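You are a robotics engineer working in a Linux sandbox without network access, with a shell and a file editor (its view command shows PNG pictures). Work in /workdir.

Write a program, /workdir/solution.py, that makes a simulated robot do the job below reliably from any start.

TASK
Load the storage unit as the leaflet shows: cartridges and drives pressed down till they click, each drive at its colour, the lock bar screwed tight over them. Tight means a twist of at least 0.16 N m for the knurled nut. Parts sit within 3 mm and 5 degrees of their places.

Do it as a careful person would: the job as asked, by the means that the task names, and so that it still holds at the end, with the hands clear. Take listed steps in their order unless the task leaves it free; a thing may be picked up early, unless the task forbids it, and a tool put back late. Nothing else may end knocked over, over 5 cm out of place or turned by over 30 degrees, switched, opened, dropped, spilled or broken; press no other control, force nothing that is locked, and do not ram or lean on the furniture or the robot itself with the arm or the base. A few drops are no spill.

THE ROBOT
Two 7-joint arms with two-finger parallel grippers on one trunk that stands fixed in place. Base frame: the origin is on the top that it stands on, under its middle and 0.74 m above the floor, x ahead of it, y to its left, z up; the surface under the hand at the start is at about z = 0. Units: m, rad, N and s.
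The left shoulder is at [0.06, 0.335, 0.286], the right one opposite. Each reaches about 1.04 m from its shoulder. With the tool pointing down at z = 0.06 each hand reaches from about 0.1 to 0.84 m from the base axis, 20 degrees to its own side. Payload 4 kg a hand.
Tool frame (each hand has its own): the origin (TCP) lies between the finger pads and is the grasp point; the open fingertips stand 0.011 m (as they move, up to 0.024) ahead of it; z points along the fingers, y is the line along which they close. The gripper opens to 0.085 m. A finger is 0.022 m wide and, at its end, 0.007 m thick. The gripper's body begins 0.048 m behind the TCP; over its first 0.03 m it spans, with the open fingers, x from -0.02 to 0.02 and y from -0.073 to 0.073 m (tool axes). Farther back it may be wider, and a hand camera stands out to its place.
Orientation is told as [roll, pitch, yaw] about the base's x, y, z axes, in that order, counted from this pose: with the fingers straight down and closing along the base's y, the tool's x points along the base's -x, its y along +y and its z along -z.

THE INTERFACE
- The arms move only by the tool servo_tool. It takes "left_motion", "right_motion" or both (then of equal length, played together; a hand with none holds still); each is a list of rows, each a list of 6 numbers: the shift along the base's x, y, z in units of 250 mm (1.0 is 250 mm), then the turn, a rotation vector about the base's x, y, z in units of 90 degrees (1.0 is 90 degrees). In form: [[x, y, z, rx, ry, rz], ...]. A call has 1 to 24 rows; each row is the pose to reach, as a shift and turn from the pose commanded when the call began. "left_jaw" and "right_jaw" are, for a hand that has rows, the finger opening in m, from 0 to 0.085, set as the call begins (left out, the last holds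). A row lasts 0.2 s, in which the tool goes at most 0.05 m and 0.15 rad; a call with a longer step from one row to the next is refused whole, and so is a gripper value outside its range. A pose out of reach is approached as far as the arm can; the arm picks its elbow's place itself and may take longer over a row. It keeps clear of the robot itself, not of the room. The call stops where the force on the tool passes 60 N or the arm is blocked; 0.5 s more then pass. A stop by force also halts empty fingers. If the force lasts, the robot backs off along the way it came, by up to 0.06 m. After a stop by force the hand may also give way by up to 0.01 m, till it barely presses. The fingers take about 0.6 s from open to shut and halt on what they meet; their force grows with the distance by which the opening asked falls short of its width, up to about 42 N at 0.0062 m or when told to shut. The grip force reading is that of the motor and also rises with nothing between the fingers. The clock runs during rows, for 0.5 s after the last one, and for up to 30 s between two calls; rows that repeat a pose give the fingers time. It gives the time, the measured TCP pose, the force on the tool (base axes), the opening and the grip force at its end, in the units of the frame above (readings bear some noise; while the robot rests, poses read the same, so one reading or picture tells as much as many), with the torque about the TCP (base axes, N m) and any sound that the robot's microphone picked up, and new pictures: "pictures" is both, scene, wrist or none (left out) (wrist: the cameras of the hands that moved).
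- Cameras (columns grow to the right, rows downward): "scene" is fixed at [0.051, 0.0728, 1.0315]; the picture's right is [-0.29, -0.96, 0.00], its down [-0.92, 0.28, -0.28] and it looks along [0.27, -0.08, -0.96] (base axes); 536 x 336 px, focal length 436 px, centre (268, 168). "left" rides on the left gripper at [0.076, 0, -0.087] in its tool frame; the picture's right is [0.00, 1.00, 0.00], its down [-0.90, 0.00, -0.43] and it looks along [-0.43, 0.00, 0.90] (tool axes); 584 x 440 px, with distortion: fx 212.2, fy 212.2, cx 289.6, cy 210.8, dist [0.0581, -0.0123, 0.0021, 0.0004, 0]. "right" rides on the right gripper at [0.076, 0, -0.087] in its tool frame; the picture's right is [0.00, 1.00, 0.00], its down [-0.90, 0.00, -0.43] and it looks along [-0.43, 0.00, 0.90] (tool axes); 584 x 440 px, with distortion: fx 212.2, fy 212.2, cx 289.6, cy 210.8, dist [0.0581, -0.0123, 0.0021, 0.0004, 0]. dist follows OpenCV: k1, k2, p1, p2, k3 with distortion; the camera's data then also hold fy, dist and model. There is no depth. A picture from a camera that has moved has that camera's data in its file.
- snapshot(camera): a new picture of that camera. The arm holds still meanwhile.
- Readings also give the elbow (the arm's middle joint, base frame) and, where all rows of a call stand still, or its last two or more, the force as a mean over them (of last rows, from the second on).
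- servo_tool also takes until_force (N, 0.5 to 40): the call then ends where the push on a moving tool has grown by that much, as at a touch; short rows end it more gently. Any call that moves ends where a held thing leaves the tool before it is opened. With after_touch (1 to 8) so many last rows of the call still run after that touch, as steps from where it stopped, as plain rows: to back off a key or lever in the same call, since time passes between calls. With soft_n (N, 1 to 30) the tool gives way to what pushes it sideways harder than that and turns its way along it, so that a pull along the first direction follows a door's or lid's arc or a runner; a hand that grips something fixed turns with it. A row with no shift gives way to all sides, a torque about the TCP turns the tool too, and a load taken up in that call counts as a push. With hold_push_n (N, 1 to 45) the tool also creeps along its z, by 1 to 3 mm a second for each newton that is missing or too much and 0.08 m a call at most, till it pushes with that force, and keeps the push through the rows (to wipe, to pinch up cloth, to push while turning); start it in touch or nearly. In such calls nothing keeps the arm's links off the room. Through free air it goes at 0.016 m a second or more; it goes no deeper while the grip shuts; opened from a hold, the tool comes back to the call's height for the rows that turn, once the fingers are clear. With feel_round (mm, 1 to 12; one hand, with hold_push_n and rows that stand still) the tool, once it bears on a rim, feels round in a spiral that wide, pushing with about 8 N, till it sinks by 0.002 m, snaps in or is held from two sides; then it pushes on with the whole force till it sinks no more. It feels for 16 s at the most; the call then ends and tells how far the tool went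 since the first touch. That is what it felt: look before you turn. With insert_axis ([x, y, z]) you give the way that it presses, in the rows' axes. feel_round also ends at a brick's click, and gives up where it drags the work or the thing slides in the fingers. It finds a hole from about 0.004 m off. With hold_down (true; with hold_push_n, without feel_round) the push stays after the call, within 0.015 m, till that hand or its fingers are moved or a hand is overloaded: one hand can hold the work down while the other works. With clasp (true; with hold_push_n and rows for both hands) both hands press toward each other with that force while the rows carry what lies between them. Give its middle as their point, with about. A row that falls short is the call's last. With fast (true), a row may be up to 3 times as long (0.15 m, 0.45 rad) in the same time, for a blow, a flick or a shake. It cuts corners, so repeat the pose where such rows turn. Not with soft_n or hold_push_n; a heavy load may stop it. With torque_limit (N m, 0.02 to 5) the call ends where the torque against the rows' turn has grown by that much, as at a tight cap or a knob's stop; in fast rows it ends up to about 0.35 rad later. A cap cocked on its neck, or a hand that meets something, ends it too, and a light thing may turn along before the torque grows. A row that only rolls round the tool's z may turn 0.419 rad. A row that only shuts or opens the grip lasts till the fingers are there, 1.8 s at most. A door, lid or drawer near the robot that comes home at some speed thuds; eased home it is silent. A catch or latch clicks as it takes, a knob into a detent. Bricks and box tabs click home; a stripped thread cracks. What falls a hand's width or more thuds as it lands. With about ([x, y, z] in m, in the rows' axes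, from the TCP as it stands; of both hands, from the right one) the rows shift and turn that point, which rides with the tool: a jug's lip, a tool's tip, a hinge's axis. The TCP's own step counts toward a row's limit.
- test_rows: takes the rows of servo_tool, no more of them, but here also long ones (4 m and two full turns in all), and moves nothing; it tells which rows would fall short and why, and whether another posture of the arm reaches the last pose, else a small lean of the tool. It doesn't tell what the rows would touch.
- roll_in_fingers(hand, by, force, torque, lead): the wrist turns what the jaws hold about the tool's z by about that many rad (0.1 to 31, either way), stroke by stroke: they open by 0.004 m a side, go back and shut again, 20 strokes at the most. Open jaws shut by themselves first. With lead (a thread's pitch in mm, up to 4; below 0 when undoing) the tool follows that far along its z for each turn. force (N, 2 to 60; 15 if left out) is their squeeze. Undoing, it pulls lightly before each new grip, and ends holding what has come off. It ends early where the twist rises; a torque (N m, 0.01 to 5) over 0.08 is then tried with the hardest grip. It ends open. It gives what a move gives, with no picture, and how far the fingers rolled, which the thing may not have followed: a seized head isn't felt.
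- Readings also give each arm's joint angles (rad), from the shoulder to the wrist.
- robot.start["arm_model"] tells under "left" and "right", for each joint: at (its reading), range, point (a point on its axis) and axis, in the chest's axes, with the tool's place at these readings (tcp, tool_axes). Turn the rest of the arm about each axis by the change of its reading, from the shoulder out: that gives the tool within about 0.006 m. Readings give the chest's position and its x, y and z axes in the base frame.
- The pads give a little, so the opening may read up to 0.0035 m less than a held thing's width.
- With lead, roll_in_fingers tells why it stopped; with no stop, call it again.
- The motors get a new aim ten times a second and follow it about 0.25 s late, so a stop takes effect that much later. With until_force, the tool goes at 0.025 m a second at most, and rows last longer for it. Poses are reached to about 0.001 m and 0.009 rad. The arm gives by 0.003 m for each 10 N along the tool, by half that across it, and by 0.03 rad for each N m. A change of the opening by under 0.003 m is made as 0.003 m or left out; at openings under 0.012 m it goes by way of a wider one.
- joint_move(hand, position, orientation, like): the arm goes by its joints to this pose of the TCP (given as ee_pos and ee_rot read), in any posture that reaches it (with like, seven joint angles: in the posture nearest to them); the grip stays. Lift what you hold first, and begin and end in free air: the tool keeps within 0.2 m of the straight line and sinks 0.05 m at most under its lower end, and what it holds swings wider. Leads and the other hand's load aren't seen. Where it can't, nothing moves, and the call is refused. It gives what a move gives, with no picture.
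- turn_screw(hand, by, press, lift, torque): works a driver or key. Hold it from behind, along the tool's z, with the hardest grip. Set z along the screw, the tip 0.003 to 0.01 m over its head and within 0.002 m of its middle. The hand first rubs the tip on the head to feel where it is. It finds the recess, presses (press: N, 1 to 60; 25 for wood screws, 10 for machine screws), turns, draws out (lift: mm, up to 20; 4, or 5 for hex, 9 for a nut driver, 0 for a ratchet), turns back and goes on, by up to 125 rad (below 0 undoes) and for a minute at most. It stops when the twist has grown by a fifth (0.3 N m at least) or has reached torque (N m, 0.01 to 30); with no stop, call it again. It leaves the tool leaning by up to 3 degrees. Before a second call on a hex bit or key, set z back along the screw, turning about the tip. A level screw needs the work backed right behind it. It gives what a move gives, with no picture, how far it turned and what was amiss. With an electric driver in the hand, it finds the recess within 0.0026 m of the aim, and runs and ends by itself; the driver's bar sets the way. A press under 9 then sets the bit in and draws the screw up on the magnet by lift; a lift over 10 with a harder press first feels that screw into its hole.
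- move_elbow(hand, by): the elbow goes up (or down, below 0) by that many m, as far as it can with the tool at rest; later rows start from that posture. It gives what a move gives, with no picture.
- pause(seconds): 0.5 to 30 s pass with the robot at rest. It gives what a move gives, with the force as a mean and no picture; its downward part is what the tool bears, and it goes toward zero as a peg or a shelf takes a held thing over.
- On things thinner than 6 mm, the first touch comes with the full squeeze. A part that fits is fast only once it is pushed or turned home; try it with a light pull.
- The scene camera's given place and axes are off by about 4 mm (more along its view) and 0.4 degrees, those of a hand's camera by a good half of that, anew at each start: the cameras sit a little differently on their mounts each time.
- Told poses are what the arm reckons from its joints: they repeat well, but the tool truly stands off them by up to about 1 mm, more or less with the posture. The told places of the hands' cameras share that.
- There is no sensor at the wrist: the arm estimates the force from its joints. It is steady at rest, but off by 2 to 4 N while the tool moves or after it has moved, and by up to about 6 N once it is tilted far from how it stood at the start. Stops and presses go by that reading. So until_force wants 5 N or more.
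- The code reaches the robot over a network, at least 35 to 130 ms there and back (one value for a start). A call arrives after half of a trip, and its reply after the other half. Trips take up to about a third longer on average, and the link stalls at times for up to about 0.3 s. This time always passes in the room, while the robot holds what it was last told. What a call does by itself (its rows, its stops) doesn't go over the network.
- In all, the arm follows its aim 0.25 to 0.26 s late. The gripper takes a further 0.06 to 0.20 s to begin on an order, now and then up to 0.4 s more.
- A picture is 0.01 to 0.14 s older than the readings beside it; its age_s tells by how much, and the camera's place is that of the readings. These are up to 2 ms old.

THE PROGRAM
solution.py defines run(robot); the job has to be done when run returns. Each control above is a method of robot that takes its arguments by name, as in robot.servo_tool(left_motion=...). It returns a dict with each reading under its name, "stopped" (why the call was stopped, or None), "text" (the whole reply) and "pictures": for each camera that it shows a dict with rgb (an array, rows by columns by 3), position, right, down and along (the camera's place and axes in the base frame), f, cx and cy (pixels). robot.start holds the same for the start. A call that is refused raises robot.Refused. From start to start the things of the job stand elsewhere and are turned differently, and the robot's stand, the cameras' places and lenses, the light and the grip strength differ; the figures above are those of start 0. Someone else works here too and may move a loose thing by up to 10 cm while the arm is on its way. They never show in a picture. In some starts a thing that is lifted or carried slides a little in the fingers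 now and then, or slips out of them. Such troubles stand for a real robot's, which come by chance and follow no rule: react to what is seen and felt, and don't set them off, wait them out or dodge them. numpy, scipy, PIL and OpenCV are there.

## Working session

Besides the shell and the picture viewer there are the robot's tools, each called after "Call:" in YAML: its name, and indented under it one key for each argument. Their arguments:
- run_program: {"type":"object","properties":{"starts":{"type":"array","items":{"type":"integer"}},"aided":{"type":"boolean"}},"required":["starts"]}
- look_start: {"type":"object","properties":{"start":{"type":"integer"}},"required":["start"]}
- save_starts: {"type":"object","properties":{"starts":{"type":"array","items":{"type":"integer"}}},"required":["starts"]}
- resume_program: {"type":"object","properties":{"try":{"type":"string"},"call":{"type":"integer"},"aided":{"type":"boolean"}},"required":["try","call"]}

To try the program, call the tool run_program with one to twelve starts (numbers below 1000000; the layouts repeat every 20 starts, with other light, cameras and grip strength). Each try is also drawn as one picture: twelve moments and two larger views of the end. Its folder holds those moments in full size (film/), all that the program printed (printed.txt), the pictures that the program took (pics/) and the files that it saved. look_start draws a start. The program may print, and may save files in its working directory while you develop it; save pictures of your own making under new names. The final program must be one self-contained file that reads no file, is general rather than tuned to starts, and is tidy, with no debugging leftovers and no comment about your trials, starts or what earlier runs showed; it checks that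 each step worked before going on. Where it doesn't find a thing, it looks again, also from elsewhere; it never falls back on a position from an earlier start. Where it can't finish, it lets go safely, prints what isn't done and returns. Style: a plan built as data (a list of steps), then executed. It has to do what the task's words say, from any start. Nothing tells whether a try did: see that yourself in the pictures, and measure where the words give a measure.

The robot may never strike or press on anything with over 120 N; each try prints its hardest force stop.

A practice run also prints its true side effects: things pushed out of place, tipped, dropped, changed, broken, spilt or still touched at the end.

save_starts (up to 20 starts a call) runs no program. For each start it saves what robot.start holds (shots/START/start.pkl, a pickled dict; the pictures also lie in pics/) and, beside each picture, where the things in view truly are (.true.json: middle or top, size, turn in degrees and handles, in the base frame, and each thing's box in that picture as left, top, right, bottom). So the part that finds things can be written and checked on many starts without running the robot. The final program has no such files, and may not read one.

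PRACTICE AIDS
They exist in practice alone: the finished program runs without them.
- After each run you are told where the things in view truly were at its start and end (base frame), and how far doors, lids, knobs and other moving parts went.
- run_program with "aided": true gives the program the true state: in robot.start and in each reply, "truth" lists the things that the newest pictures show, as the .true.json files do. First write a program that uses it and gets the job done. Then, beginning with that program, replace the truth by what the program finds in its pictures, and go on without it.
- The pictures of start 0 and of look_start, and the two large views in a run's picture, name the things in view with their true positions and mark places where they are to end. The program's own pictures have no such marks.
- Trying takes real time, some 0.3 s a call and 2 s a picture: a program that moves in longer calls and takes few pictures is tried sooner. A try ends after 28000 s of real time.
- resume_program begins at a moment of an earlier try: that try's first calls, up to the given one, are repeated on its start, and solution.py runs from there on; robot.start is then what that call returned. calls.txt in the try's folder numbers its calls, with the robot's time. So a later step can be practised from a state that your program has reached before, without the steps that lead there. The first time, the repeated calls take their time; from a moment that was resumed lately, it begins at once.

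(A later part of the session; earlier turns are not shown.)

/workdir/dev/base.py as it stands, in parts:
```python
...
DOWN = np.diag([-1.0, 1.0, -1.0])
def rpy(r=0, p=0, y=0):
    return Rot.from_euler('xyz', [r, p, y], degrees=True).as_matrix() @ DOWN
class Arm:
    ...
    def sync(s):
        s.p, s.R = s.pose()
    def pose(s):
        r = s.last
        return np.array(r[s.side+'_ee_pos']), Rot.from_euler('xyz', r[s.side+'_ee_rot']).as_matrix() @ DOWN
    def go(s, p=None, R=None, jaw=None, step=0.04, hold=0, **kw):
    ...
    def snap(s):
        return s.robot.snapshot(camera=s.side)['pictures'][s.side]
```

View /workdir/tmp/a.png

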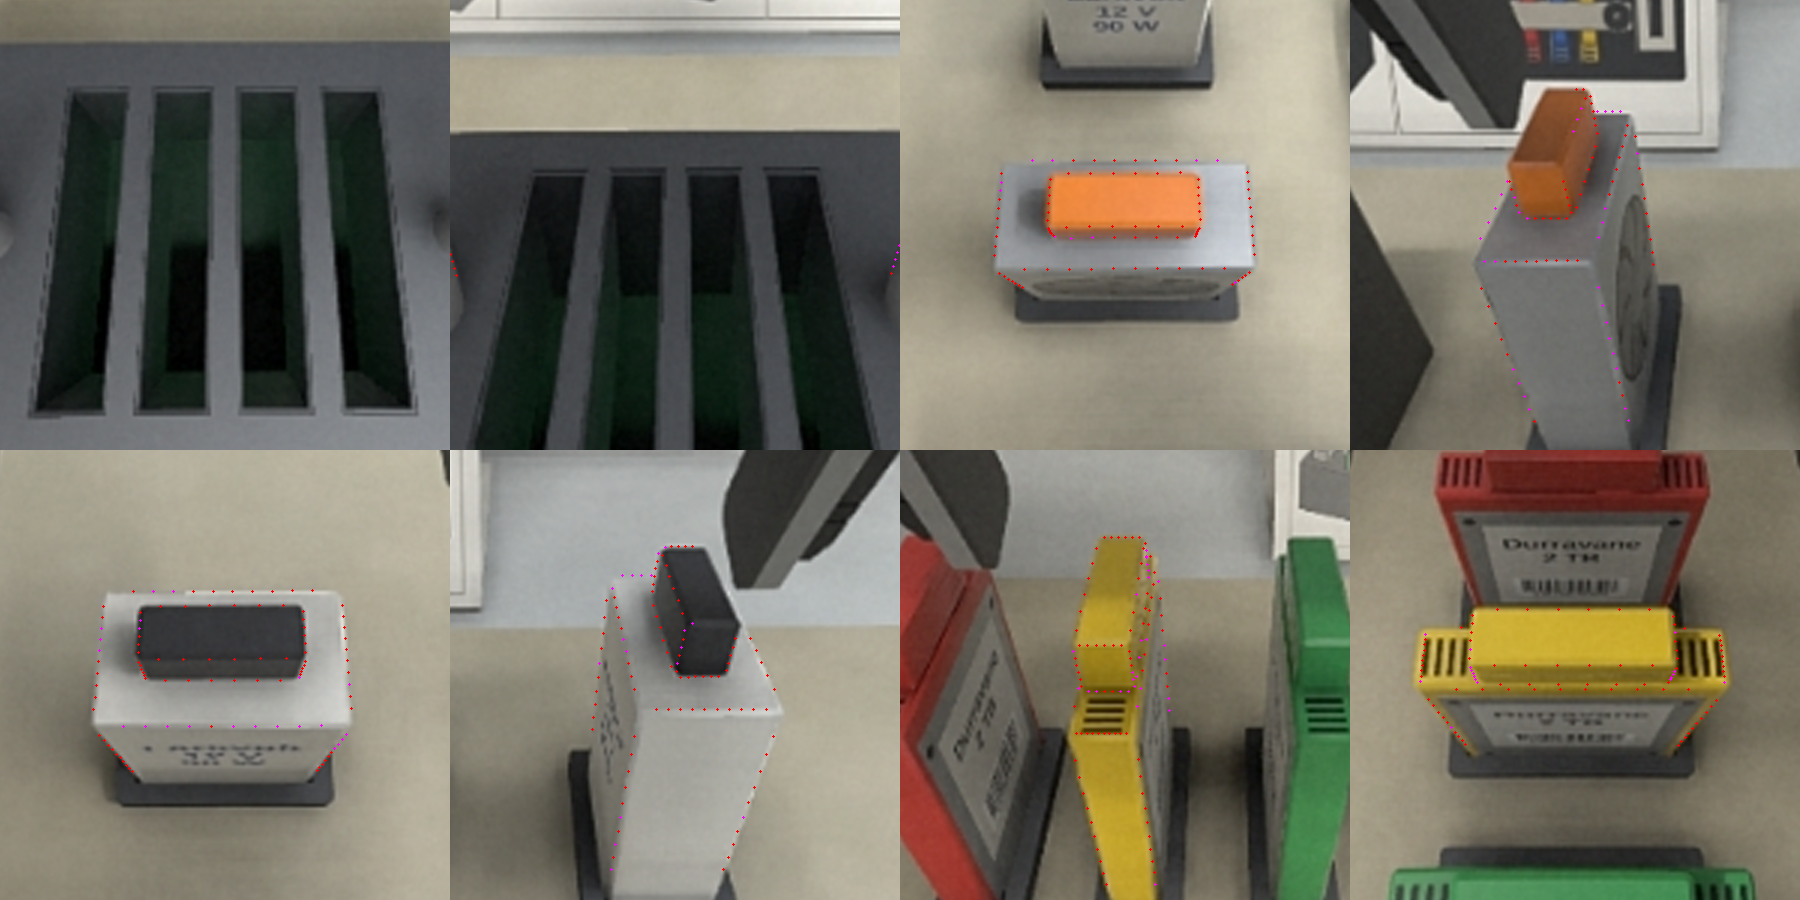

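```bash
cd /workdir; cat >> dev/base.py <<'EOF'
P=[]
SKIP=('elbow','joint angles','chest','joints allow')
def say(tag,a,r=None):
    r=r or a.last; o='left' if a.side=='right' else 'right'
    print('##',tag,' | '.join(l.replace(a.side+'_','') for l in r['text'].split('\n') if not l.startswith(o) and not any(k in l for k in SKIP)))
def shot(a,tag=''):
    pic=a.snap(); pic.update(side=a.side,gap=a.last[a.side+'_finger_gap'],tool=a.pose(),name=tag); P.append(pic)
    pickle.dump(P,open('P.pkl','wb'))
def jm(a,p,R,like=None):
    kw={} if like is None else {'like':like}
    a.last=a.robot.joint_move(hand=a.side,position=[float(v) for v in p],orientation=[float(v) for v in Rot.from_matrix(R@DOWN).as_euler('xyz')],**kw); a.sync()
EOF
cat dev/base.py > solution.py; cat >> solution.py <<'EOF'
def run(robot):
    L, R = Arm(robot,'left'), Arm(robot,'right')
    home=robot.start['left_joint angles']
    R.go([0.45,-0.15,0.27],rpy(0,0,-90))
    jm(L,[0.45,-0.03,0.27],np.array([[0,0,1],[-1,0,0],[0,-1,0.]]).T); say('jm',L)
    for j in (0.085,0.04,0.013):
        R.go(jaw=j,hold=3); shot(L,'gripper'); P[-1]['other']=R.pose(); P[-1]['ogap']=j
    R.go(R=rpy(0,0,0),hold=1); shot(L,'gripper'); P[-1]['other']=R.pose(); P[-1]['ogap']=j
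    L.go([0.45,0.1,0.33])
    jm(L,[0.355,0.3,0.3],rpy(),home); say('jm',L)
    def insert(a,name,src,dst,top):
        a.go([src[0],src[1],0.26],rpy(),jaw=0.035)
        a.go([src[0],src[1],top+0.0115],hold=1); 
        a.go(jaw=0.0); say(name+' grip',a); shot(a,name+' grip')
        h=top+0.0115-0.006
        a.go([src[0],src[1],0.16+h]); say('lift',a); shot(a,name+' lift')
        a.go([dst[0],dst[1],0.16+h])
        a.go([dst[0],dst[1],0.091+h],hold=2); say('above',a); shot(a,name+' above')
        a.go([dst[0],dst[1],0.06+h],until_force=8,step=0.005); say('enter',a)
        if a.last['stopped'] and a.p[2]>0.078+h:
            a.go(hold=1,hold_push_n=10,feel_round=2); say('feel',a); a.sync()
        a.go([a.p[0],a.p[1],0.005+h],until_force=10,step=0.005); say('down',a); shot(a,name+' down')
        print('bottom z',a.pose()[0][2]-h)
        a.go(jaw=0.018,hold=1); say('open',a)
        a.go(a.p+[0,0,0.03]); a.go(jaw=0.0,hold=2); shot(a,name+' released')
        a.go(a.p+[0,0,-0.05],until_force=6,step=0.005); say('touch',a)
        for f in (10,10,10):
            a.go(a.p+[0,0,-0.015],until_force=f,step=0.002); say('press',a)
        a.go(a.p+[0,0,0.03],hold=1); shot(a,name+' done')
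        a.go([a.p[0],a.p[1],0.26])
    insert(R,'fan',(0.39,-0.21),(0.355,0.062),0.110)
    insert(R,'pow',(0.39,-0.30),(0.355,-0.122),0.110)
    R.go([0.35,-0.35,0.3])
    insert(L,'green',(0.355,0.186),(0.355,0.006),0.122)
    insert(L,'red',(0.355,0.29),(0.355+0.0007,-0.018+0.0007),0.122)
    insert(L,'blue',(0.355,0.134),(0.355-0.0012,-0.042+0.0012),0.122)
    insert(L,'yellow',(0.355,0.238),(0.355+0.002,-0.066-0.002),0.122)
EOF
```

```text
(no output)
```

Call:
run_program:
  starts: [9]
  aided: true

```text
start 9: the program ran to its end; ended at 206 s after 152 calls; force stops 0; side effects: none; picture: runs/004_start9/film.png
truly, at the start (base frame, m): lock bar middle [0.28, -0.25, 0.02], turned -90.0 degrees; green drive caddy middle [0.355, 0.186, 0.064], turned -90.0 degrees; red drive caddy middle [0.355, 0.29, 0.064], turned -90.0 degrees; blue drive caddy middle [0.355, 0.134, 0.064], turned -90.0 degrees; yellow drive caddy middle [0.355, 0.238, 0.064], turned -90.0 degrees; fan cartridge middle [0.39, -0.21, 0.058], turned -90.0 degrees; power cartridge middle [0.39, -0.3, 0.058], turned -90.0 degrees; knurled nut middle [0.212, 0.207, 0.013], turned -174.0 degrees; knurled nut middle [0.244, -0.074, 0.013], turned 36.0 degrees; storage case middle [0.355, -0.03, 0.078], turned -90.0 degrees; storage unit leaflet middle [0.63, -0.03, 0.133], turned -90.0 degrees; beige job board middle [0.355, -0.03, 0.008], turned -90.0 degrees
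truly, at the end (base frame, m): lock bar middle [0.28, -0.25, 0.02], turned -90.0 degrees; green drive caddy middle [0.355, 0.006, 0.075], turned -90.0 degrees; red drive caddy middle [0.355, -0.018, 0.074], turned -90.0 degrees; blue drive caddy middle [0.355, -0.042, 0.075], turned -90.0 degrees; yellow drive caddy middle [0.355, -0.065, 0.075], turned -90.0 degrees; fan cartridge middle [0.355, 0.062, 0.084], turned -90.0 degrees; power cartridge middle [0.355, -0.121, 0.083], turned -90.0 degrees; knurled nut middle [0.212, 0.207, 0.013], turned -174.0 degrees; knurled nut middle [0.244, -0.074, 0.013], turned 36.0 degrees; storage case middle [0.355, -0.03, 0.078], turned -90.0 degrees; beige job board middle [0.355, -0.03, 0.008], turned -90.0 degrees; storage unit leaflet middle [0.63, -0.03, 0.133], turned -90.0 degrees
.1512] | ee_rot: [0.009, 0.007, 0.002] | wrist_force: [-0.3, 0.9, 0.8] | mean force: [-0.92, -0.07, 5.37] | ft_torque: [-0.04, 0.0, -0.06] | finger_gap: 0.0127 | grip_force: 35.4 | the left tool went since the first touch: [-0.0016, 0.002, -0.0622] | stops so far: 1 | stopped in row 2 (left hand): it sank and bears again, or is held from two sides; the commanded pose is now the measured one
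## down t: 193.0 | ee_pos: [0.3556, -0.0665, 0.1513] | ee_rot: [0.011, 0.005, 0.002] | wrist_force: [0.2, 0.8, -0.4] | ft_torque: [0.03, 0.02, 0.0] | finger_gap: 0.0127 | grip_force: 35.8 | stops so far: 1 | stopped in row 3 (left hand): the force on the tool changed by as much as was asked; the commanded pose now lies on the row's line, as far along as the tool got
bottom z 0.023799999999999988
## open t: 194.5 | ee_pos: [0.3556, -0.0657, 0.1515] | ee_rot: [0.011, 0.005, 0.002] | wrist_force: [0.5, 2.7, 1.4] | mean force: [0.27, 1.95, 0.9] | ft_torque: [0.12, 0.15, 0.03] | finger_gap: 0.0177 | grip_force: 0.1 | stops so far: 1
## touch t: 199.0 | ee_pos: [0.3557, -0.0662, 0.1571] | ee_rot: [0.009, 0.005, 0.002] | wrist_force: [-1.4, 0.0, 1.0] | ft_torque: [0.14, -0.21, 0.03] | finger_gap: 0.0 | grip_force: 25.6 | stops so far: 1 | stopped in row 7 (left hand): the force on the tool changed by as much as was asked; the commanded pose now lies on the row's line, as far along as the tool got
## press t: 200.6 | ee_pos: [0.3558, -0.0673, 0.1571] | ee_rot: [0.007, 0.005, 0.0] | wrist_force: [-0.2, 0.9, 1.0] | ft_torque: [-0.15, -0.07, 0.01] | finger_gap: 0.0 | grip_force: 25.9 | stops so far: 1 | stopped in row 5 (left hand): the force on the tool changed by as much as was asked; the commanded pose now lies on the row's line, as far along as the tool got
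## press t: 202.2 | ee_pos: [0.3556, -0.0668, 0.1571] | ee_rot: [0.007, 0.005, 0.0] | wrist_force: [0.2, -0.4, 0.5] | ft_torque: [0.14, -0.03, 0.17] | finger_gap: 0.0 | grip_force: 25.9 | stops so far: 1 | stopped in row 5 (left hand): the force on the tool changed by as much as was asked; the commanded pose now lies on the row's line, as far along as the tool got
## press t: 203.8 | ee_pos: [0.3558, -0.0672, 0.157] | ee_rot: [0.004, 0.0, 0.002] | wrist_force: [0.0, -1.5, 1.0] | ft_torque: [0.32, -0.03, 0.15] | finger_gap: 0.0 | grip_force: 25.5 | stops so far: 1 | stopped in row 5 (left hand): the force on the tool changed by as much as was asked; the commanded pose now lies on the row's line, as far along as the tool got
```

```bash
cd /workdir; cat > dev/short.py <<'EOF'
import sys,re
for l in open(sys.argv[1]):
    l=l.rstrip()
    for a,b in (('the force on the tool changed by as much as was asked; the commanded pose now lies on the row\'s line, as far along as the tool got','TOUCH'),('; the commanded pose is now the measured one','; CMD=MEAS'),(' | ',' '),('ee_pos: ',''),('ee_rot: ',''),('wrist_force: ','F'),('mean force: ','M'),('finger_gap: ','gap'),('grip_force: ','g'),(', ',','),(' (left hand)',''),(' (right hand)',''),('stopped in ','')): l=l.replace(a,b)
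    l=re.sub(r'stops so far: \d+','',l)
    if len(sys.argv)<3: l=re.sub(r'ft_torque: \[[^\]]*\]','',l)
    print(l)
EOF
python3 dev/short.py runs/004_start9/printed.txt | grep -v "lift\|above\|jm" | cut -c1-230
```

```text
## fan grip t: 25.8 [0.3899,-0.2102,0.122] [0.001,0.0,-0.002] F[0.6,1.8,0.1] M[0.61,1.65,0.23]  gap0.012 g36.2 
## enter t: 34.6 [0.3547,0.0614,0.1758] [0.001,0.0,-0.002] F[0.9,-1.0,-0.4]  gap0.012 g35.6 
## down t: 36.9 [0.3548,0.062,0.1482] [0.001,0.0,-0.002] F[-0.4,-1.0,-0.3]  gap0.012 g35.9  row 8: TOUCH
bottom z 0.03270000000000001
## open t: 38.5 [0.3548,0.062,0.1482] [0.001,0.0,-0.002] F[-0.4,-1.1,-0.1] M[-0.37,-1.09,-0.14]  gap0.0179 g0.0 
## touch t: 42.7 [0.3556,0.0616,0.1598] [0.001,0.0,-0.002] F[0.8,-0.8,1.9]  gap0.0 g27.4  row 6: TOUCH
## press t: 44.3 [0.3555,0.062,0.1594] [0.001,0.0,-0.002] F[1.4,-0.7,0.8]  gap0.0 g27.4  row 5: TOUCH
## press t: 45.9 [0.3552,0.0618,0.1593] [0.001,0.0,-0.002] F[1.3,-0.7,-0.1]  gap0.0 g27.4  row 5: TOUCH
## press t: 47.5 [0.3552,0.0623,0.1594] [0.005,-0.003,-0.002] F[0.7,-0.1,-0.6]  gap0.0 g27.1  row 5: TOUCH
## pow grip t: 55.4 [0.3891,-0.3005,0.1214] [-0.004,0.0,0.002] F[-0.1,-0.6,0.0] M[-0.2,-0.61,0.0]  gap0.012 g35.6 
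## enter t: 62.4 [0.3546,-0.1225,0.1746] [-0.004,0.002,0.002] F[0.2,-0.2,-1.0]  gap0.012 g35.7 
## down t: 64.6 [0.3543,-0.1224,0.1472] [-0.004,0.0,0.004] F[1.2,-0.6,-2.6]  gap0.012 g35.8  row 8: TOUCH
bottom z 0.031700000000000006
## open t: 66.0 [0.3553,-0.1226,0.1484] [-0.004,0.0,0.004] F[0.3,-0.9,0.4] M[0.27,-0.73,-0.36]  gap0.0185 g0.1 
## touch t: 70.4 [0.355,-0.1226,0.1594] [-0.004,0.0,0.002] F[2.2,-0.3,1.2]  gap0.0 g26.3  row 6: TOUCH
## press t: 71.8 [0.355,-0.1225,0.159] [-0.004,0.0,0.002] F[1.8,0.3,-0.1]  gap0.0 g28.9  row 4: TOUCH
## press t: 73.3 [0.3552,-0.1225,0.159] [-0.004,0.0,0.002] F[2.0,0.5,0.3]  gap0.0 g28.9  row 4: TOUCH
## press t: 74.7 [0.355,-0.1222,0.1589] [-0.004,0.0,0.002] F[1.4,1.1,0.7]  gap0.0 g28.6  row 4: TOUCH
## green grip t: 83.2 [0.3543,0.186,0.1333] [-0.002,-0.002,0.0] F[0.4,0.1,0.6] M[0.08,-0.05,0.51]  gap0.0127 g35.2 
## enter t: 91.7 [0.3547,0.0061,0.1868] [0.0,0.0,0.0] F[-1.1,0.6,-1.6]  gap0.0127 g36.0 
## down t: 94.3 [0.3548,0.005,0.1479] [0.005,0.0,0.0] F[0.1,-1.9,-1.8]  gap0.0127 g36.1  row 10: TOUCH
bottom z 0.0204
## open t: 95.7 [0.3547,0.0029,0.1484] [-0.009,0.002,-0.002] F[-0.2,-6.3,-3.0] M[-0.26,-5.69,-2.87]  gap0.0177 g0.0 
## touch t: 100.0 [0.3548,0.0057,0.1572] [-0.004,0.001,-0.002] F[-0.7,-3.0,2.3]  gap0.0 g25.8  row 6: TOUCH
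## press t: 101.5 [0.3557,0.0057,0.1573] [-0.004,0.001,0.0] F[-0.5,-1.4,2.3]  gap0.0 g25.8  row 5: TOUCH
## press t: 103.0 [0.3557,0.0055,0.1573] [-0.004,0.003,0.0] F[-1.5,0.4,1.6]  gap0.0 g25.7  row 4: TOUCH
## press t: 104.5 [0.355,0.0055,0.1571] [-0.004,0.001,-0.002] F[-0.1,-1.4,1.8]  gap0.0 g26.3  row 5: TOUCH
## red grip t: 112.0 [0.3549,0.2901,0.1332] [0.002,-0.004,0.002] F[1.0,-0.4,-0.3] M[0.56,-0.21,-0.11]  gap0.0127 g36.0 
## enter t: 119.6 [0.3553,-0.0171,0.1866] [0.0,0.0,0.0] F[-1.6,-1.3,-0.7]  gap0.0127 g36.0 
## down t: 122.2 [0.3556,-0.017,0.1516] [0.0,0.002,0.0] F[0.2,-1.7,0.2]  gap0.0127 g35.6  row 10: TOUCH
bottom z 0.02410000000000001
## open t: 123.8 [0.3556,-0.017,0.1518] [0.0,0.002,0.0] F[0.8,-0.8,1.8] M[0.76,-1.1,1.54]  gap0.0185 g0.0 
## touch t: 128.2 [0.3551,-0.0174,0.1572] [0.005,-0.002,0.0] F[-0.9,-0.3,2.4]  gap0.0 g26.0  row 7: TOUCH
## press t: 129.8 [0.3554,-0.0174,0.1572] [0.005,-0.002,0.001] F[-0.2,-0.9,1.0]  gap0.0 g25.6  row 5: TOUCH
## press t: 131.3 [0.3555,-0.0172,0.1572] [0.005,-0.002,0.001] F[0.6,-1.4,0.5]  gap0.0 g25.0  row 4: TOUCH
## press t: 132.8 [0.3562,-0.0171,0.1574] [0.005,-0.002,0.001] F[-0.8,-0.9,1.2]  gap0.0 g26.1  row 5: TOUCH
## blue grip t: 139.4 [0.3543,0.1342,0.1328] [0.002,0.004,0.0] F[-0.8,-0.3,3.6] M[-0.82,-0.19,3.36]  gap0.0127 g35.4 
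## enter t: 146.6 [0.3534,-0.041,0.1871] [0.0,0.004,0.0] F[0.9,0.8,-0.2]  gap0.0127 g36.0 
## down t: 149.2 [0.3535,-0.0409,0.1513] [0.0,0.004,0.0] F[0.3,-2.3,-1.6]  gap0.0127 g35.7 heard: snap  row 10: TOUCH
bottom z 0.023799999999999988
## open t: 150.5 [0.3529,-0.0409,0.1511] [0.0,0.004,0.0] F[1.1,0.1,0.2] M[0.82,-0.63,-0.38]  gap0.0185 g0.0 
## touch t: 155.1 [0.3533,-0.0413,0.1574] [0.0,0.002,0.0] F[-0.3,-0.5,1.4]  gap0.0 g26.3  row 7: TOUCH
## press t: 156.7 [0.3532,-0.0405,0.1572] [-0.004,-0.002,0.0] F[-0.1,-0.1,1.9]  gap0.0 g25.7  row 5: TOUCH
## press t: 158.3 [0.3533,-0.0408,0.1572] [-0.004,0.0,0.0] F[0.4,0.6,1.4]  gap0.0 g25.4  row 5: TOUCH
## press t: 159.8 [0.3536,-0.0407,0.1573] [-0.004,0.0,0.0] F[-0.3,-0.7,1.0]  gap0.0 g26.0  row 5: TOUCH
## yellow grip t: 167.1 [0.3545,0.2382,0.1335] [0.005,0.0,-0.002] F[-0.5,0.6,1.4] M[-0.51,0.55,1.32]  gap0.0127 g35.5 
## enter t: 175.5 [0.3568,-0.0683,0.2137] [0.003,0.002,-0.002] F[0.1,1.2,0.6]  gap0.0127 g35.6  row 3: TOUCH
## feel t: 191.9 [0.3557,-0.0664,0.1512] [0.009,0.007,0.002] F[-0.3,0.9,0.8] M[-0.92,-0.07,5.37]  gap0.0127 g35.4 the left tool went since the first touch: [-0.0016,0.002,-0.0622]  row 2: it sank and bears again,or is held from tw
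## down t: 193.0 [0.3556,-0.0665,0.1513] [0.011,0.005,0.002] F[0.2,0.8,-0.4]  gap0.0127 g35.8  row 3: TOUCH
bottom z 0.023799999999999988
## open t: 194.5 [0.3556,-0.0657,0.1515] [0.011,0.005,0.002] F[0.5,2.7,1.4] M[0.27,1.95,0.9]  gap0.0177 g0.1 
## touch t: 199.0 [0.3557,-0.0662,0.1571] [0.009,0.005,0.002] F[-1.4,0.0,1.0]  gap0.0 g25.6  row 7: TOUCH
## press t: 200.6 [0.3558,-0.0673,0.1571] [0.007,0.005,0.0] F[-0.2,0.9,1.0]  gap0.0 g25.9  row 5: TOUCH
## press t: 202.2 [0.3556,-0.0668,0.1571] [0.007,0.005,0.0] F[0.2,-0.4,0.5]  gap0.0 g25.9  row 5: TOUCH
## press t: 203.8 [0.3558,-0.0672,0.157] [0.004,0.0,0.002] F[0.0,-1.5,1.0]  gap0.0 g25.5  row 5: TOUCH
```

```bash
cd /workdir; cat dev/base.py > solution.py; cat >> solution.py <<'EOF'
def run(robot):
    L, R = Arm(robot,'left'), Arm(robot,'right')
    def curve(a,name,off,fmax,n=25):
        out=[]
        for i in range(n):
            r=a.go(a.p+[0,0,-0.001],hold=1); f=r[a.side+'_wrist_force'][2]
            out.append(f"{(a.pose()[0][2]-off)*1000:.1f}:{f:.0f}"+(' '+r['heard'] if r.get('heard') else ''))
            if f>fmax: break
        print(name,' '.join(out))
    L.go([0.355,0.3,0.3])
    R.go([0.355,0.062,0.26],jaw=0.0)
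    for n,y in (('fan',0.062),('pow',-0.122)):
        R.go([0.355,y,0.19]); R.go([0.355,y,0.162]); curve(R,n,0.024+0.104,40); R.go([0.355,y,0.19],hold=1); shot(R,n)
    for n,y in (('green',0.006),('red',-0.018),('blue',-0.042),('yellow',-0.066)):
        R.go([0.355,y,0.19]); R.go([0.355,y,0.160]); curve(R,n,0.024+0.116,35); R.go([0.355,y,0.19],hold=1); shot(R,n)
    R.go([0.28,-0.25,0.2],jaw=0.045)
    R.go([0.28,-0.25,0.1],rpy(0,0,-90),hold=1); shot(R,'bar pre')
    R.go([0.28,-0.25,0.0405],hold=1); R.go(jaw=0.0); say('bar grip',R); shot(R,'bar grip')
    R.go([0.28,-0.25,0.2]); R.go([0.355,-0.03,0.2]); shot(R,'bar hi')
    h=0.0405-0.0155
    R.go([0.355,-0.03,0.153+h],hold=2); shot(R,'bar above'); say('above',R)
    R.go([0.355,-0.03,0.128+h],until_force=6,step=0.002); say('down',R); shot(R,'bar down')
    R.go(jaw=0.04); R.go([0.355,-0.03,0.2],hold=1); shot(R,'bar done')
    R.go([0.244,-0.074,0.2],rpy(),jaw=0.045); R.go([0.244,-0.074,0.08],hold=1); shot(R,'nut pre')
    R.go([0.244,-0.074,0.033],hold=1); R.go(jaw=0.0); say('nut grip',R); shot(R,'nut grip')
    h=0.027
    R.go([0.244,-0.074,0.2]); R.go([0.355,-0.09,0.2]); R.go([0.355,-0.09,0.153+h],hold=2); shot(R,'nut above')
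    R.go([0.355,-0.09,0.140+h],until_force=5,step=0.001); say('nut down',R); shot(R,'nut down')
    for i in range(3):
        R.last=robot.roll_in_fingers(hand='right',by=31,torque=0.22,lead=0.8); R.sync(); say('roll',R); print(R.last['right_joint angles']); shot(R,'nut rolled')
        if 'twist' in R.last['text']: break
    R.go(R.p+[0,0,0.05],hold=1); shot(R,'nut done')
EOF
tail -1 runs/004_start9/calls.txt
```

```text
152 206.0 s servo_tool
```

Call:
resume_program:
  try: "004_start9"
  call: 152
  aided: true

```text
start 9: the program ran to its end; ended at 570 s after 192 calls; force stops 0; side effects: none; picture: runs/005_start9/film.png
truly, at the start (base frame, m): lock bar middle [0.28, -0.25, 0.02], turned -90.0 degrees; green drive caddy middle [0.355, 0.186, 0.064], turned -90.0 degrees; red drive caddy middle [0.355, 0.29, 0.064], turned -90.0 degrees; blue drive caddy middle [0.355, 0.134, 0.064], turned -90.0 degrees; yellow drive caddy middle [0.355, 0.238, 0.064], turned -90.0 degrees; fan cartridge middle [0.39, -0.21, 0.058], turned -90.0 degrees; power cartridge middle [0.39, -0.3, 0.058], turned -90.0 degrees; knurled nut middle [0.212, 0.207, 0.013], turned -174.0 degrees; knurled nut middle [0.244, -0.074, 0.013], turned 36.0 degrees; storage case middle [0.355, -0.03, 0.078], turned -90.0 degrees; storage unit leaflet middle [0.63, -0.03, 0.133], turned -90.0 degrees; beige job board middle [0.355, -0.03, 0.008], turned -90.0 degrees
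truly, at the end (base frame, m): lock bar middle [0.355, -0.03, 0.138], turned -90.0 degrees; green drive caddy middle [0.356, 0.007, 0.074], turned -90.0 degrees; red drive caddy middle [0.356, -0.017, 0.074], turned -90.0 degrees; blue drive caddy middle [0.356, -0.041, 0.074], turned -90.0 degrees; yellow drive caddy middle [0.356, -0.065, 0.074], turned -90.0 degrees; fan cartridge middle [0.355, 0.063, 0.068], turned -90.0 degrees; power cartridge middle [0.356, -0.121, 0.068], turned -90.0 degrees; knurled nut middle [0.212, 0.208, 0.013], turned -174.0 degrees; knurled nut middle [0.356, -0.089, 0.15], turned 16.0 degrees; storage case middle [0.356, -0.029, 0.078], turned -90.0 degrees; beige job board middle [0.355, -0.029, 0.008], turned -90.0 degrees; storage unit leaflet middle [0.63, -0.03, 0.133], turned -90.0 degrees
-0.2502, 0.0409] | ee_rot: [0.004, 0.0, -1.571] | wrist_force: [-1.0, -0.5, -0.8] | mean force: [-1.11, -0.58, -0.97] | ft_torque: [0.0, -0.18, 0.1] | finger_gap: 0.0221 | grip_force: 36.2 | stops so far: 1
## above t: 379.8 | ee_pos: [0.3547, -0.0298, 0.1779] | ee_rot: [0.002, 0.0, -1.571] | wrist_force: [-0.2, 0.3, 0.2] | mean force: [-0.28, 0.44, -0.28] | ft_torque: [0.15, 0.01, 0.26] | finger_gap: 0.0221 | grip_force: 35.7 | stops so far: 1
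## down t: 383.2 | ee_pos: [0.3548, -0.0302, 0.1583] | ee_rot: [0.002, -0.002, -1.571] | wrist_force: [-0.2, -0.2, 0.4] | ft_torque: [0.14, 0.31, 0.05] | finger_gap: 0.0221 | grip_force: 35.6 | stops so far: 1 | stopped in row 13 (right hand): the force on the tool changed by as much as was asked; the commanded pose now lies on the row's line, as far along as the tool got
## nut grip t: 393.5 | ee_pos: [0.244, -0.0736, 0.0331] | ee_rot: [0.002, 0.002, 0.0] | wrist_force: [-0.7, -0.2, -0.4] | mean force: [-0.57, -0.03, -0.28] | ft_torque: [0.13, -0.02, 0.18] | finger_gap: 0.0237 | grip_force: 35.7 | stops so far: 1
## nut down t: 401.4 | ee_pos: [0.3553, -0.0892, 0.1745] | ee_rot: [0.002, 0.002, 0.002] | wrist_force: [0.7, -0.2, 1.4] | ft_torque: [0.13, 0.1, 0.14] | finger_gap: 0.0237 | grip_force: 35.4 | stops so far: 1 | stopped in row 7 (right hand): the force on the tool changed by as much as was asked; the commanded pose now lies on the row's line, as far along as the tool got
## roll t: 465.6 | ee_pos: [0.3555, -0.0896, 0.1724] | ee_rot: [0.014, 0.005, 0.866] | wrist_force: [0.0, -0.3, 0.6] | mean force: [-0.12, -0.34, 0.56] | ft_torque: [0.03, 0.07, 0.2] | finger_gap: 0.0351 | grip_force: 0.1 | stops so far: 1 | fingers rolled: 17.977 | strokes: 6
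[0.934, 0.347, 0.344, 1.929, -0.164, 0.901, -2.78]
## roll t: 527.1 | ee_pos: [0.356, -0.0897, 0.171] | ee_rot: [0.012, 0.009, -0.171] | wrist_force: [-1.1, 0.9, 0.1] | mean force: [-1.04, 0.87, 0.04] | ft_torque: [-0.12, -0.06, 0.04] | finger_gap: 0.0343 | grip_force: 0.0 | stops so far: 1 | fingers rolled: 13.614 | strokes: 5
[1.59, 0.803, 1.546, 1.962, -0.86, 1.295, -3.054]
## roll t: 568.0 | ee_pos: [0.3553, -0.0897, 0.1704] | ee_rot: [0.015, -0.011, 0.68] | wrist_force: [-0.1, -0.7, -0.4] | mean force: [-0.15, -0.49, -0.34] | ft_torque: [0.19, -0.05, 0.08] | finger_gap: 0.0343 | grip_force: 0.0 | stops so far: 1 | fingers rolled: 5.864 | strokes: 4 | stopped: the twist at the wrist rose to the torque asked for
[1.525, 0.588, 1.269, 1.969, -0.667, 1.079, -2.419]
```

```bash
cd /workdir; python3 dev/short.py runs/005_start9/printed.txt | head -7 | cut -c1-400;  python3 -c "
import pickle,cv2,numpy as np
P=pickle.load(open('runs/004_start9/P.pkl','rb'))
Q=pickle.load(open('runs/005_start9/P.pkl','rb'))
def im(p,crop=True):
    a=(255*(p['rgb'][::-1,::-1,::-1]/255.)**0.75).astype(np.uint8)
    a=cv2.resize(a[90:350,164:424],None,fx=1.5,fy=1.5,interpolation=cv2.INTER_CUBIC) if crop else a.copy()
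    cv2.putText(a,p['name'],(5,20),0,0.6,(0,0,255),2); return a
g=lambda L,n:[p for p in L if p['name']==n][0]
r1=[im(g(P,n)) for n in ('fan grip','fan above','fan down','red above')]
r2=[im(g(P,n)) for n in ('red down','red released','red done')]+[im(g(Q,'bar above'))]
r3=[im(g(Q,n)) for n in ('nut grip','nut above','nut down','nut done')]
cv2.imwrite('tmp/b.png',np.vstack([np.hstack(r) for r in (r1,r2,r3)]))
cv2.imwrite('tmp/a.png',np.hstack([cv2.resize((255*(p['rgb'][::-1,::-1,::-1]/255.)**0.6).astype(np.uint8)[0:330,150:440],None,fx=1.5,fy=1.5) for p in P[:4]]))
"
```

```text
fan 32.8:0 31.6:-0 31.3:2 31.3:3 31.3:4 31.4:6 31.3:8 31.3:10 31.1:11 30.9:13 30.6:15 30.5:15 30.1:17 24.1:8 22.0:6 21.5:7 21.0:7 19.5:8 18.6:7 18.2:8 16.3:8 snap 15.8:8 15.7:10 15.7:12 15.6:14
pow 32.7:2 31.5:3 31.0:4 31.0:6 31.0:8 31.0:11 31.0:13 31.0:16 30.9:18 30.6:20 26.5:14 25.6:14 24.7:13 24.6:13 23.4:14 21.8:13 20.6:13 19.6:12 18.3:12 18.3:12 17.3:12 16.2:11 snap 15.9:14 15.9:17 15.9:19
green 19.1:1 17.9:1 17.1:2 17.0:4 17.0:6 16.9:8 17.0:10 16.9:12 16.9:14 16.8:16 16.8:16 15.7:18 snap 15.7:20 15.7:22 15.7:25 15.7:26 15.7:29 15.7:31 15.7:33 15.7:35 15.7:37
red 19.1:0 17.8:0 16.9:-0 15.7:0 15.7:3 15.7:5 15.7:7 15.7:9 15.7:12 15.7:14 15.6:16 15.6:18 15.6:20 15.6:22 15.6:25 15.6:27 15.6:29 15.6:31 15.6:33 15.6:36
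blue 19.0:-0 17.8:0 16.9:0 16.8:3 16.8:5 16.7:7 16.9:9 16.8:11 16.8:14 16.7:16 16.7:16 15.6:18 snap 15.6:21 15.6:23 15.6:26 15.6:28 15.6:30 15.6:32 15.6:34 15.6:37
yellow 18.7:0 17.6:0 17.8:0 17.1:3 17.1:5 16.9:8 16.9:10 16.8:12 16.8:14 15.7:16 snap 15.7:18 15.7:20 15.6:23 15.6:25 15.6:27 15.6:29 15.6:32 15.6:34 15.6:36
## bar grip t: 374.6 [0.2798,-0.2502,0.0409] [0.004,0.0,-1.571] F[-1.0,-0.5,-0.8] M[-1.11,-0.58,-0.97]  gap0.0221 g36.2 
```

View /workdir/tmp/b.png

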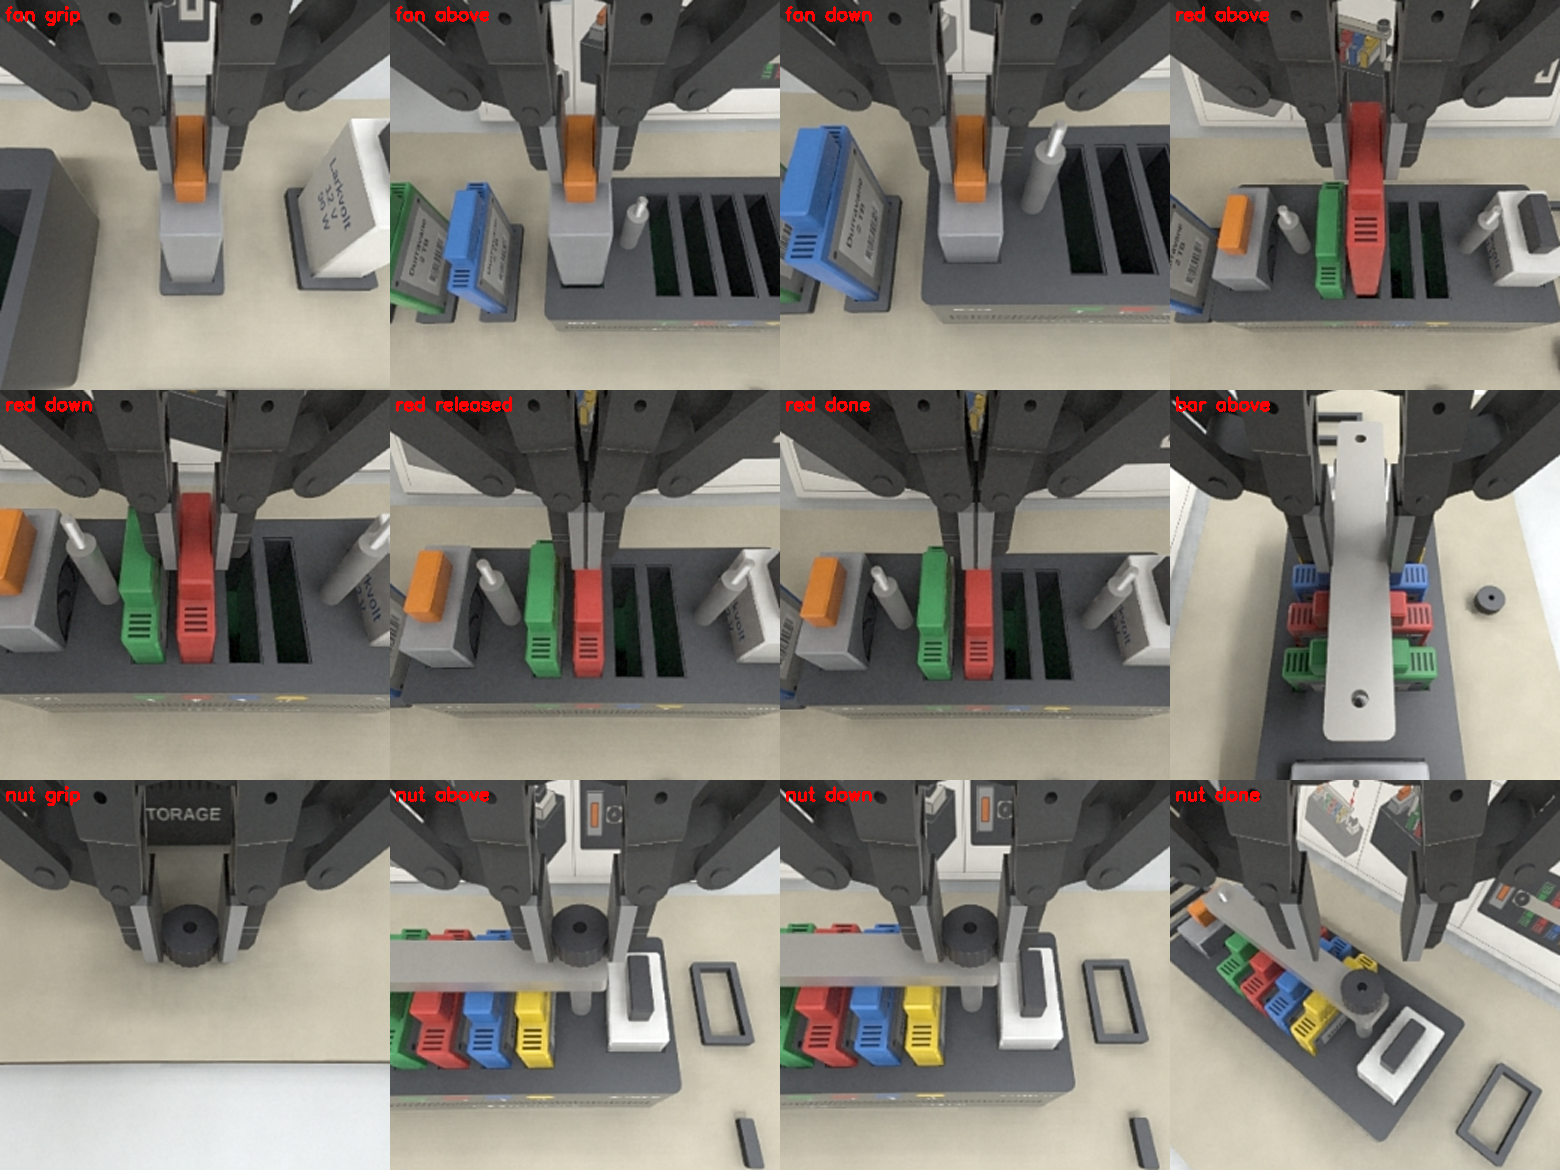

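```bash
cd /workdir; grep -c heard runs/004_start9/printed.txt; tail -3 runs/005_start9/calls.txt; head -2 runs/005_start9/calls.txt; cat dev/base.py > solution.py; cat >> solution.py <<'EOF'
def run(robot):
    L, R = Arm(robot,'left'), Arm(robot,'right')
    def nut():
        t=robot.snapshot(camera='right').get('truth') 
        t=t['things'] if isinstance(t,dict) else t
        return [(n['centre'],n['yaw']) for n in t if 'nut' in n['name'] and n['centre'][2]>0.1]
    R.go([0.3557,-0.0895,0.22],rpy(0,0,-20)); R.go([0.3557,-0.0895,0.1704],hold=1); R.go(jaw=0.0); say('grip',R)
    yaw=-20; out=[]
    for i in range(60):
        yaw-=1.0 if i<16 else 3
        r=R.go(R=rpy(0,0,yaw),hold=1)
        print(yaw, round(np.degrees(r['right_ee_rot'][2]),1), r['right_ft_torque'][2], r.get('heard',''), nut() if i%3==0 else '')
        if r.get('heard'): break
    for i in range(8):
        yaw+=1.5
        r=R.go(R=rpy(0,0,yaw),hold=1)
        print(yaw, round(np.degrees(r['right_ee_rot'][2]),1), r['right_ft_torque'][2], r.get('heard',''))
    R.go(jaw=0.04); R.go(R.p+[0,0,0.05]); print(nut())
EOF
```

```text
1
342 568.1 s snapshot
343 569.4 s servo_tool
344 569.5 s snapshot
1 3.2 s servo_tool
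2 7.1 s joint_move
```

View /workdir/tmp/a.png

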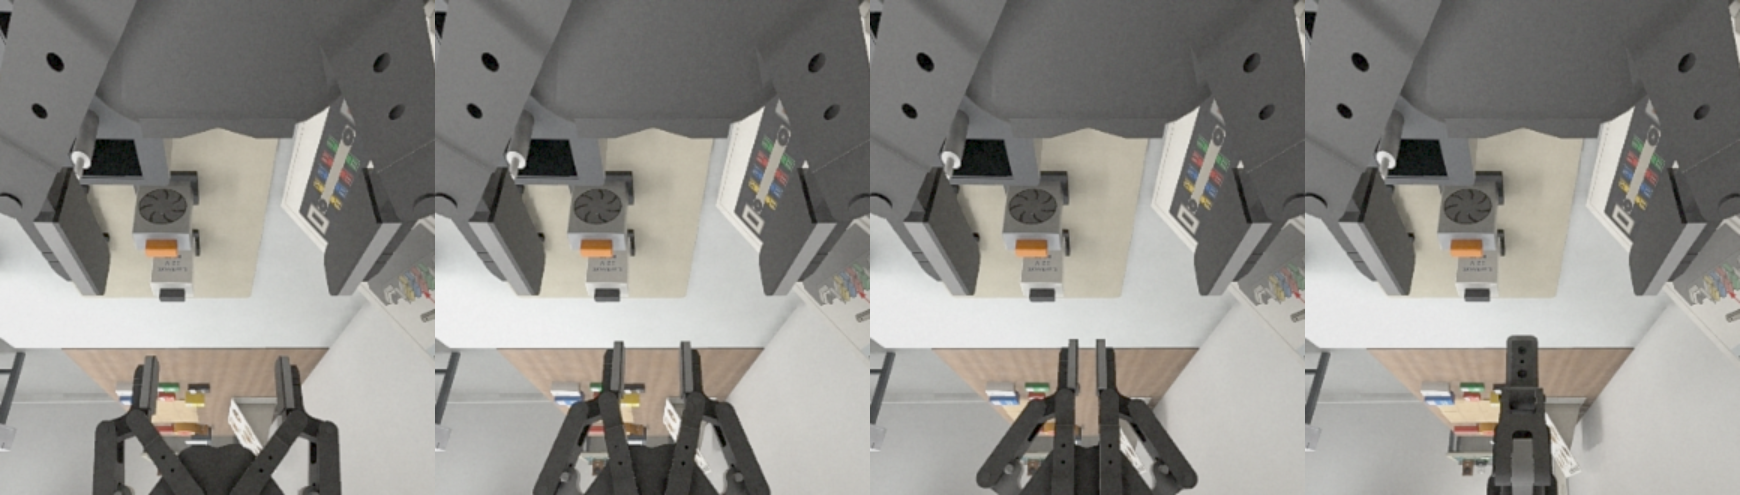

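Call:
resume_program:
  try: "005_start9"
  call: 344
  aided: true

```text
start 9: the program ran to its end; ended at 650 s after 94 calls; force stops 0; side effects: none; picture: runs/006_start9/film.png
truly, at the start (base frame, m): lock bar middle [0.28, -0.25, 0.02], turned -90.0 degrees; green drive caddy middle [0.355, 0.186, 0.064], turned -90.0 degrees; red drive caddy middle [0.355, 0.29, 0.064], turned -90.0 degrees; blue drive caddy middle [0.355, 0.134, 0.064], turned -90.0 degrees; yellow drive caddy middle [0.355, 0.238, 0.064], turned -90.0 degrees; fan cartridge middle [0.39, -0.21, 0.058], turned -90.0 degrees; power cartridge middle [0.39, -0.3, 0.058], turned -90.0 degrees; knurled nut middle [0.212, 0.207, 0.013], turned -174.0 degrees; knurled nut middle [0.244, -0.074, 0.013], turned 36.0 degrees; storage case middle [0.355, -0.03, 0.078], turned -90.0 degrees; storage unit leaflet middle [0.63, -0.03, 0.133], turned -90.0 degrees; beige job board middle [0.355, -0.03, 0.008], turned -90.0 degrees
truly, at the end (base frame, m): lock bar middle [0.357, -0.072, 0.142], turned -110.0 degrees; green drive caddy middle [0.376, -0.04, 0.079], turned -110.0 degrees; red drive caddy middle [0.368, -0.063, 0.079], turned -110.0 degrees; blue drive caddy middle [0.36, -0.085, 0.079], turned -110.0 degrees; yellow drive caddy middle [0.352, -0.108, 0.079], turned -110.0 degrees; fan cartridge middle [0.396, 0.012, 0.073], turned -110.0 degrees; power cartridge middle [0.334, -0.16, 0.073], turned -110.0 degrees; knurled nut middle [0.211, 0.205, 0.013], turned -174.0 degrees; knurled nut middle [0.336, -0.127, 0.154], turned -23.0 degrees; storage case middle [0.364, -0.074, 0.082], turned -110.0 degrees; beige job board middle [0.354, -0.031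, 0.008], turned -90.0 degrees; storage unit leaflet middle [0.63, -0.03, 0.133], turned -90.0 degrees
## grip t: 574.0 | ee_pos: [0.3552, -0.0888, 0.1704] | ee_rot: [-0.004, -0.004, -0.353] | wrist_force: [0.6, 0.4, 0.7] | mean force: [0.48, -0.49, 0.61] | ft_torque: [0.27, -0.09, 0.08] | finger_gap: 0.0237 | grip_force: 36.2 | stops so far: 1
-21.0 -20.7 0.28  [([0.356, -0.089, 0.15], 15.0)]
-22.0 -21.6 0.36  
-23.0 -22.9 0.43  
-24.0 -23.7 0.36  [([0.356, -0.089, 0.15], 13.0)]
-25.0 -24.8 0.47  
-26.0 -25.8 0.42  
-27.0 -26.8 0.41  [([0.356, -0.089, 0.15], 10.0)]
-28.0 -27.5 0.43  
-29.0 -28.8 0.42  
-30.0 -29.6 0.38  [([0.356, -0.089, 0.15], 7.0)]
-31.0 -30.6 0.41  
-32.0 -31.5 0.52  
-33.0 -32.8 0.44  [([0.356, -0.089, 0.15], 6.0)]
-34.0 -33.4 0.55  
-35.0 -33.5 0.38  
-36.0 -33.9 0.52  [([0.356, -0.089, 0.15], 5.0)]
-39.0 -34.0 0.45  
-42.0 -34.5 0.4  
-45.0 -35.2 0.04  [([0.357, -0.092, 0.15], 2.0)]
-48.0 -35.8 0.1  
-51.0 -35.8 0.14  
-54.0 -36.7 0.02  [([0.357, -0.097, 0.151], -3.0)]
-57.0 -37.2 -0.1  
-60.0 -37.2 0.05  
-63.0 -37.8 -0.11  [([0.356, -0.1, 0.151], -7.0)]
-66.0 -38.4 -0.09  
-69.0 -38.9 -0.05  
-72.0 -39.4 -0.02  [([0.356, -0.105, 0.152], -13.0)]
-75.0 -39.9 0.02  
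-78.0 -40.2 -0.04  
-81.0 -41.0 -0.11  [([0.356, -0.109, 0.152], -17.0)]
-84.0 -41.3 -0.18  
-87.0 -42.4 -0.21  
-90.0 -42.7 -0.42  [([0.355, -0.114, 0.153], -21.0)]
-93.0 -43.1 -0.26  
-96.0 -43.2 -0.14  
-99.0 -43.6 -0.15  [([0.354, -0.117, 0.153], -23.0)]
-102.0 -44.0 0.01  
-105.0 -44.5 -0.09  
-108.0 -44.8 -0.04  [([0.352, -0.119, 0.154], -23.0)]
-111.0 -45.1 0.14  
-114.0 -45.4 0.14  
-117.0 -46.1 0.18  [([0.349, -0.122, 0.155], -23.0)]
-120.0 -46.2 0.09  
-123.0 -46.7 0.07  
-126.0 -47.2 0.04  [([0.347, -0.125, 0.156], -24.0)]
-129.0 -47.6 0.24  
-132.0 -48.0 0.35  
-135.0 -48.4 0.3  [([0.345, -0.127, 0.157], -24.0)]
-138.0 -48.9 0.41  
-141.0 -49.3 0.41  
-144.0 -50.3 0.37  [([0.343, -0.13, 0.157], -27.0)]
-147.0 -50.6 0.52  
-150.0 -50.7 0.47  
-153.0 -51.3 0.39  [([0.341, -0.133, 0.158], -28.0)]
-156.0 -51.5 0.78  
-159.0 -51.7 0.72  
-162.0 -52.3 0.75  [([0.338, -0.135, 0.158], -27.0)]
-165.0 -52.9 0.65  
-168.0 -53.4 0.52  
-166.5 -52.1 0.49 
-165.0 -50.9 0.52 
-163.5 -49.6 0.45 
-162.0 -47.9 0.48 
-160.5 -46.6 0.35 
-159.0 -45.1 0.35 
-157.5 -43.7 0.2 
-156.0 -42.3 0.16 
[([0.336, -0.127, 0.154], -23.0)]
```

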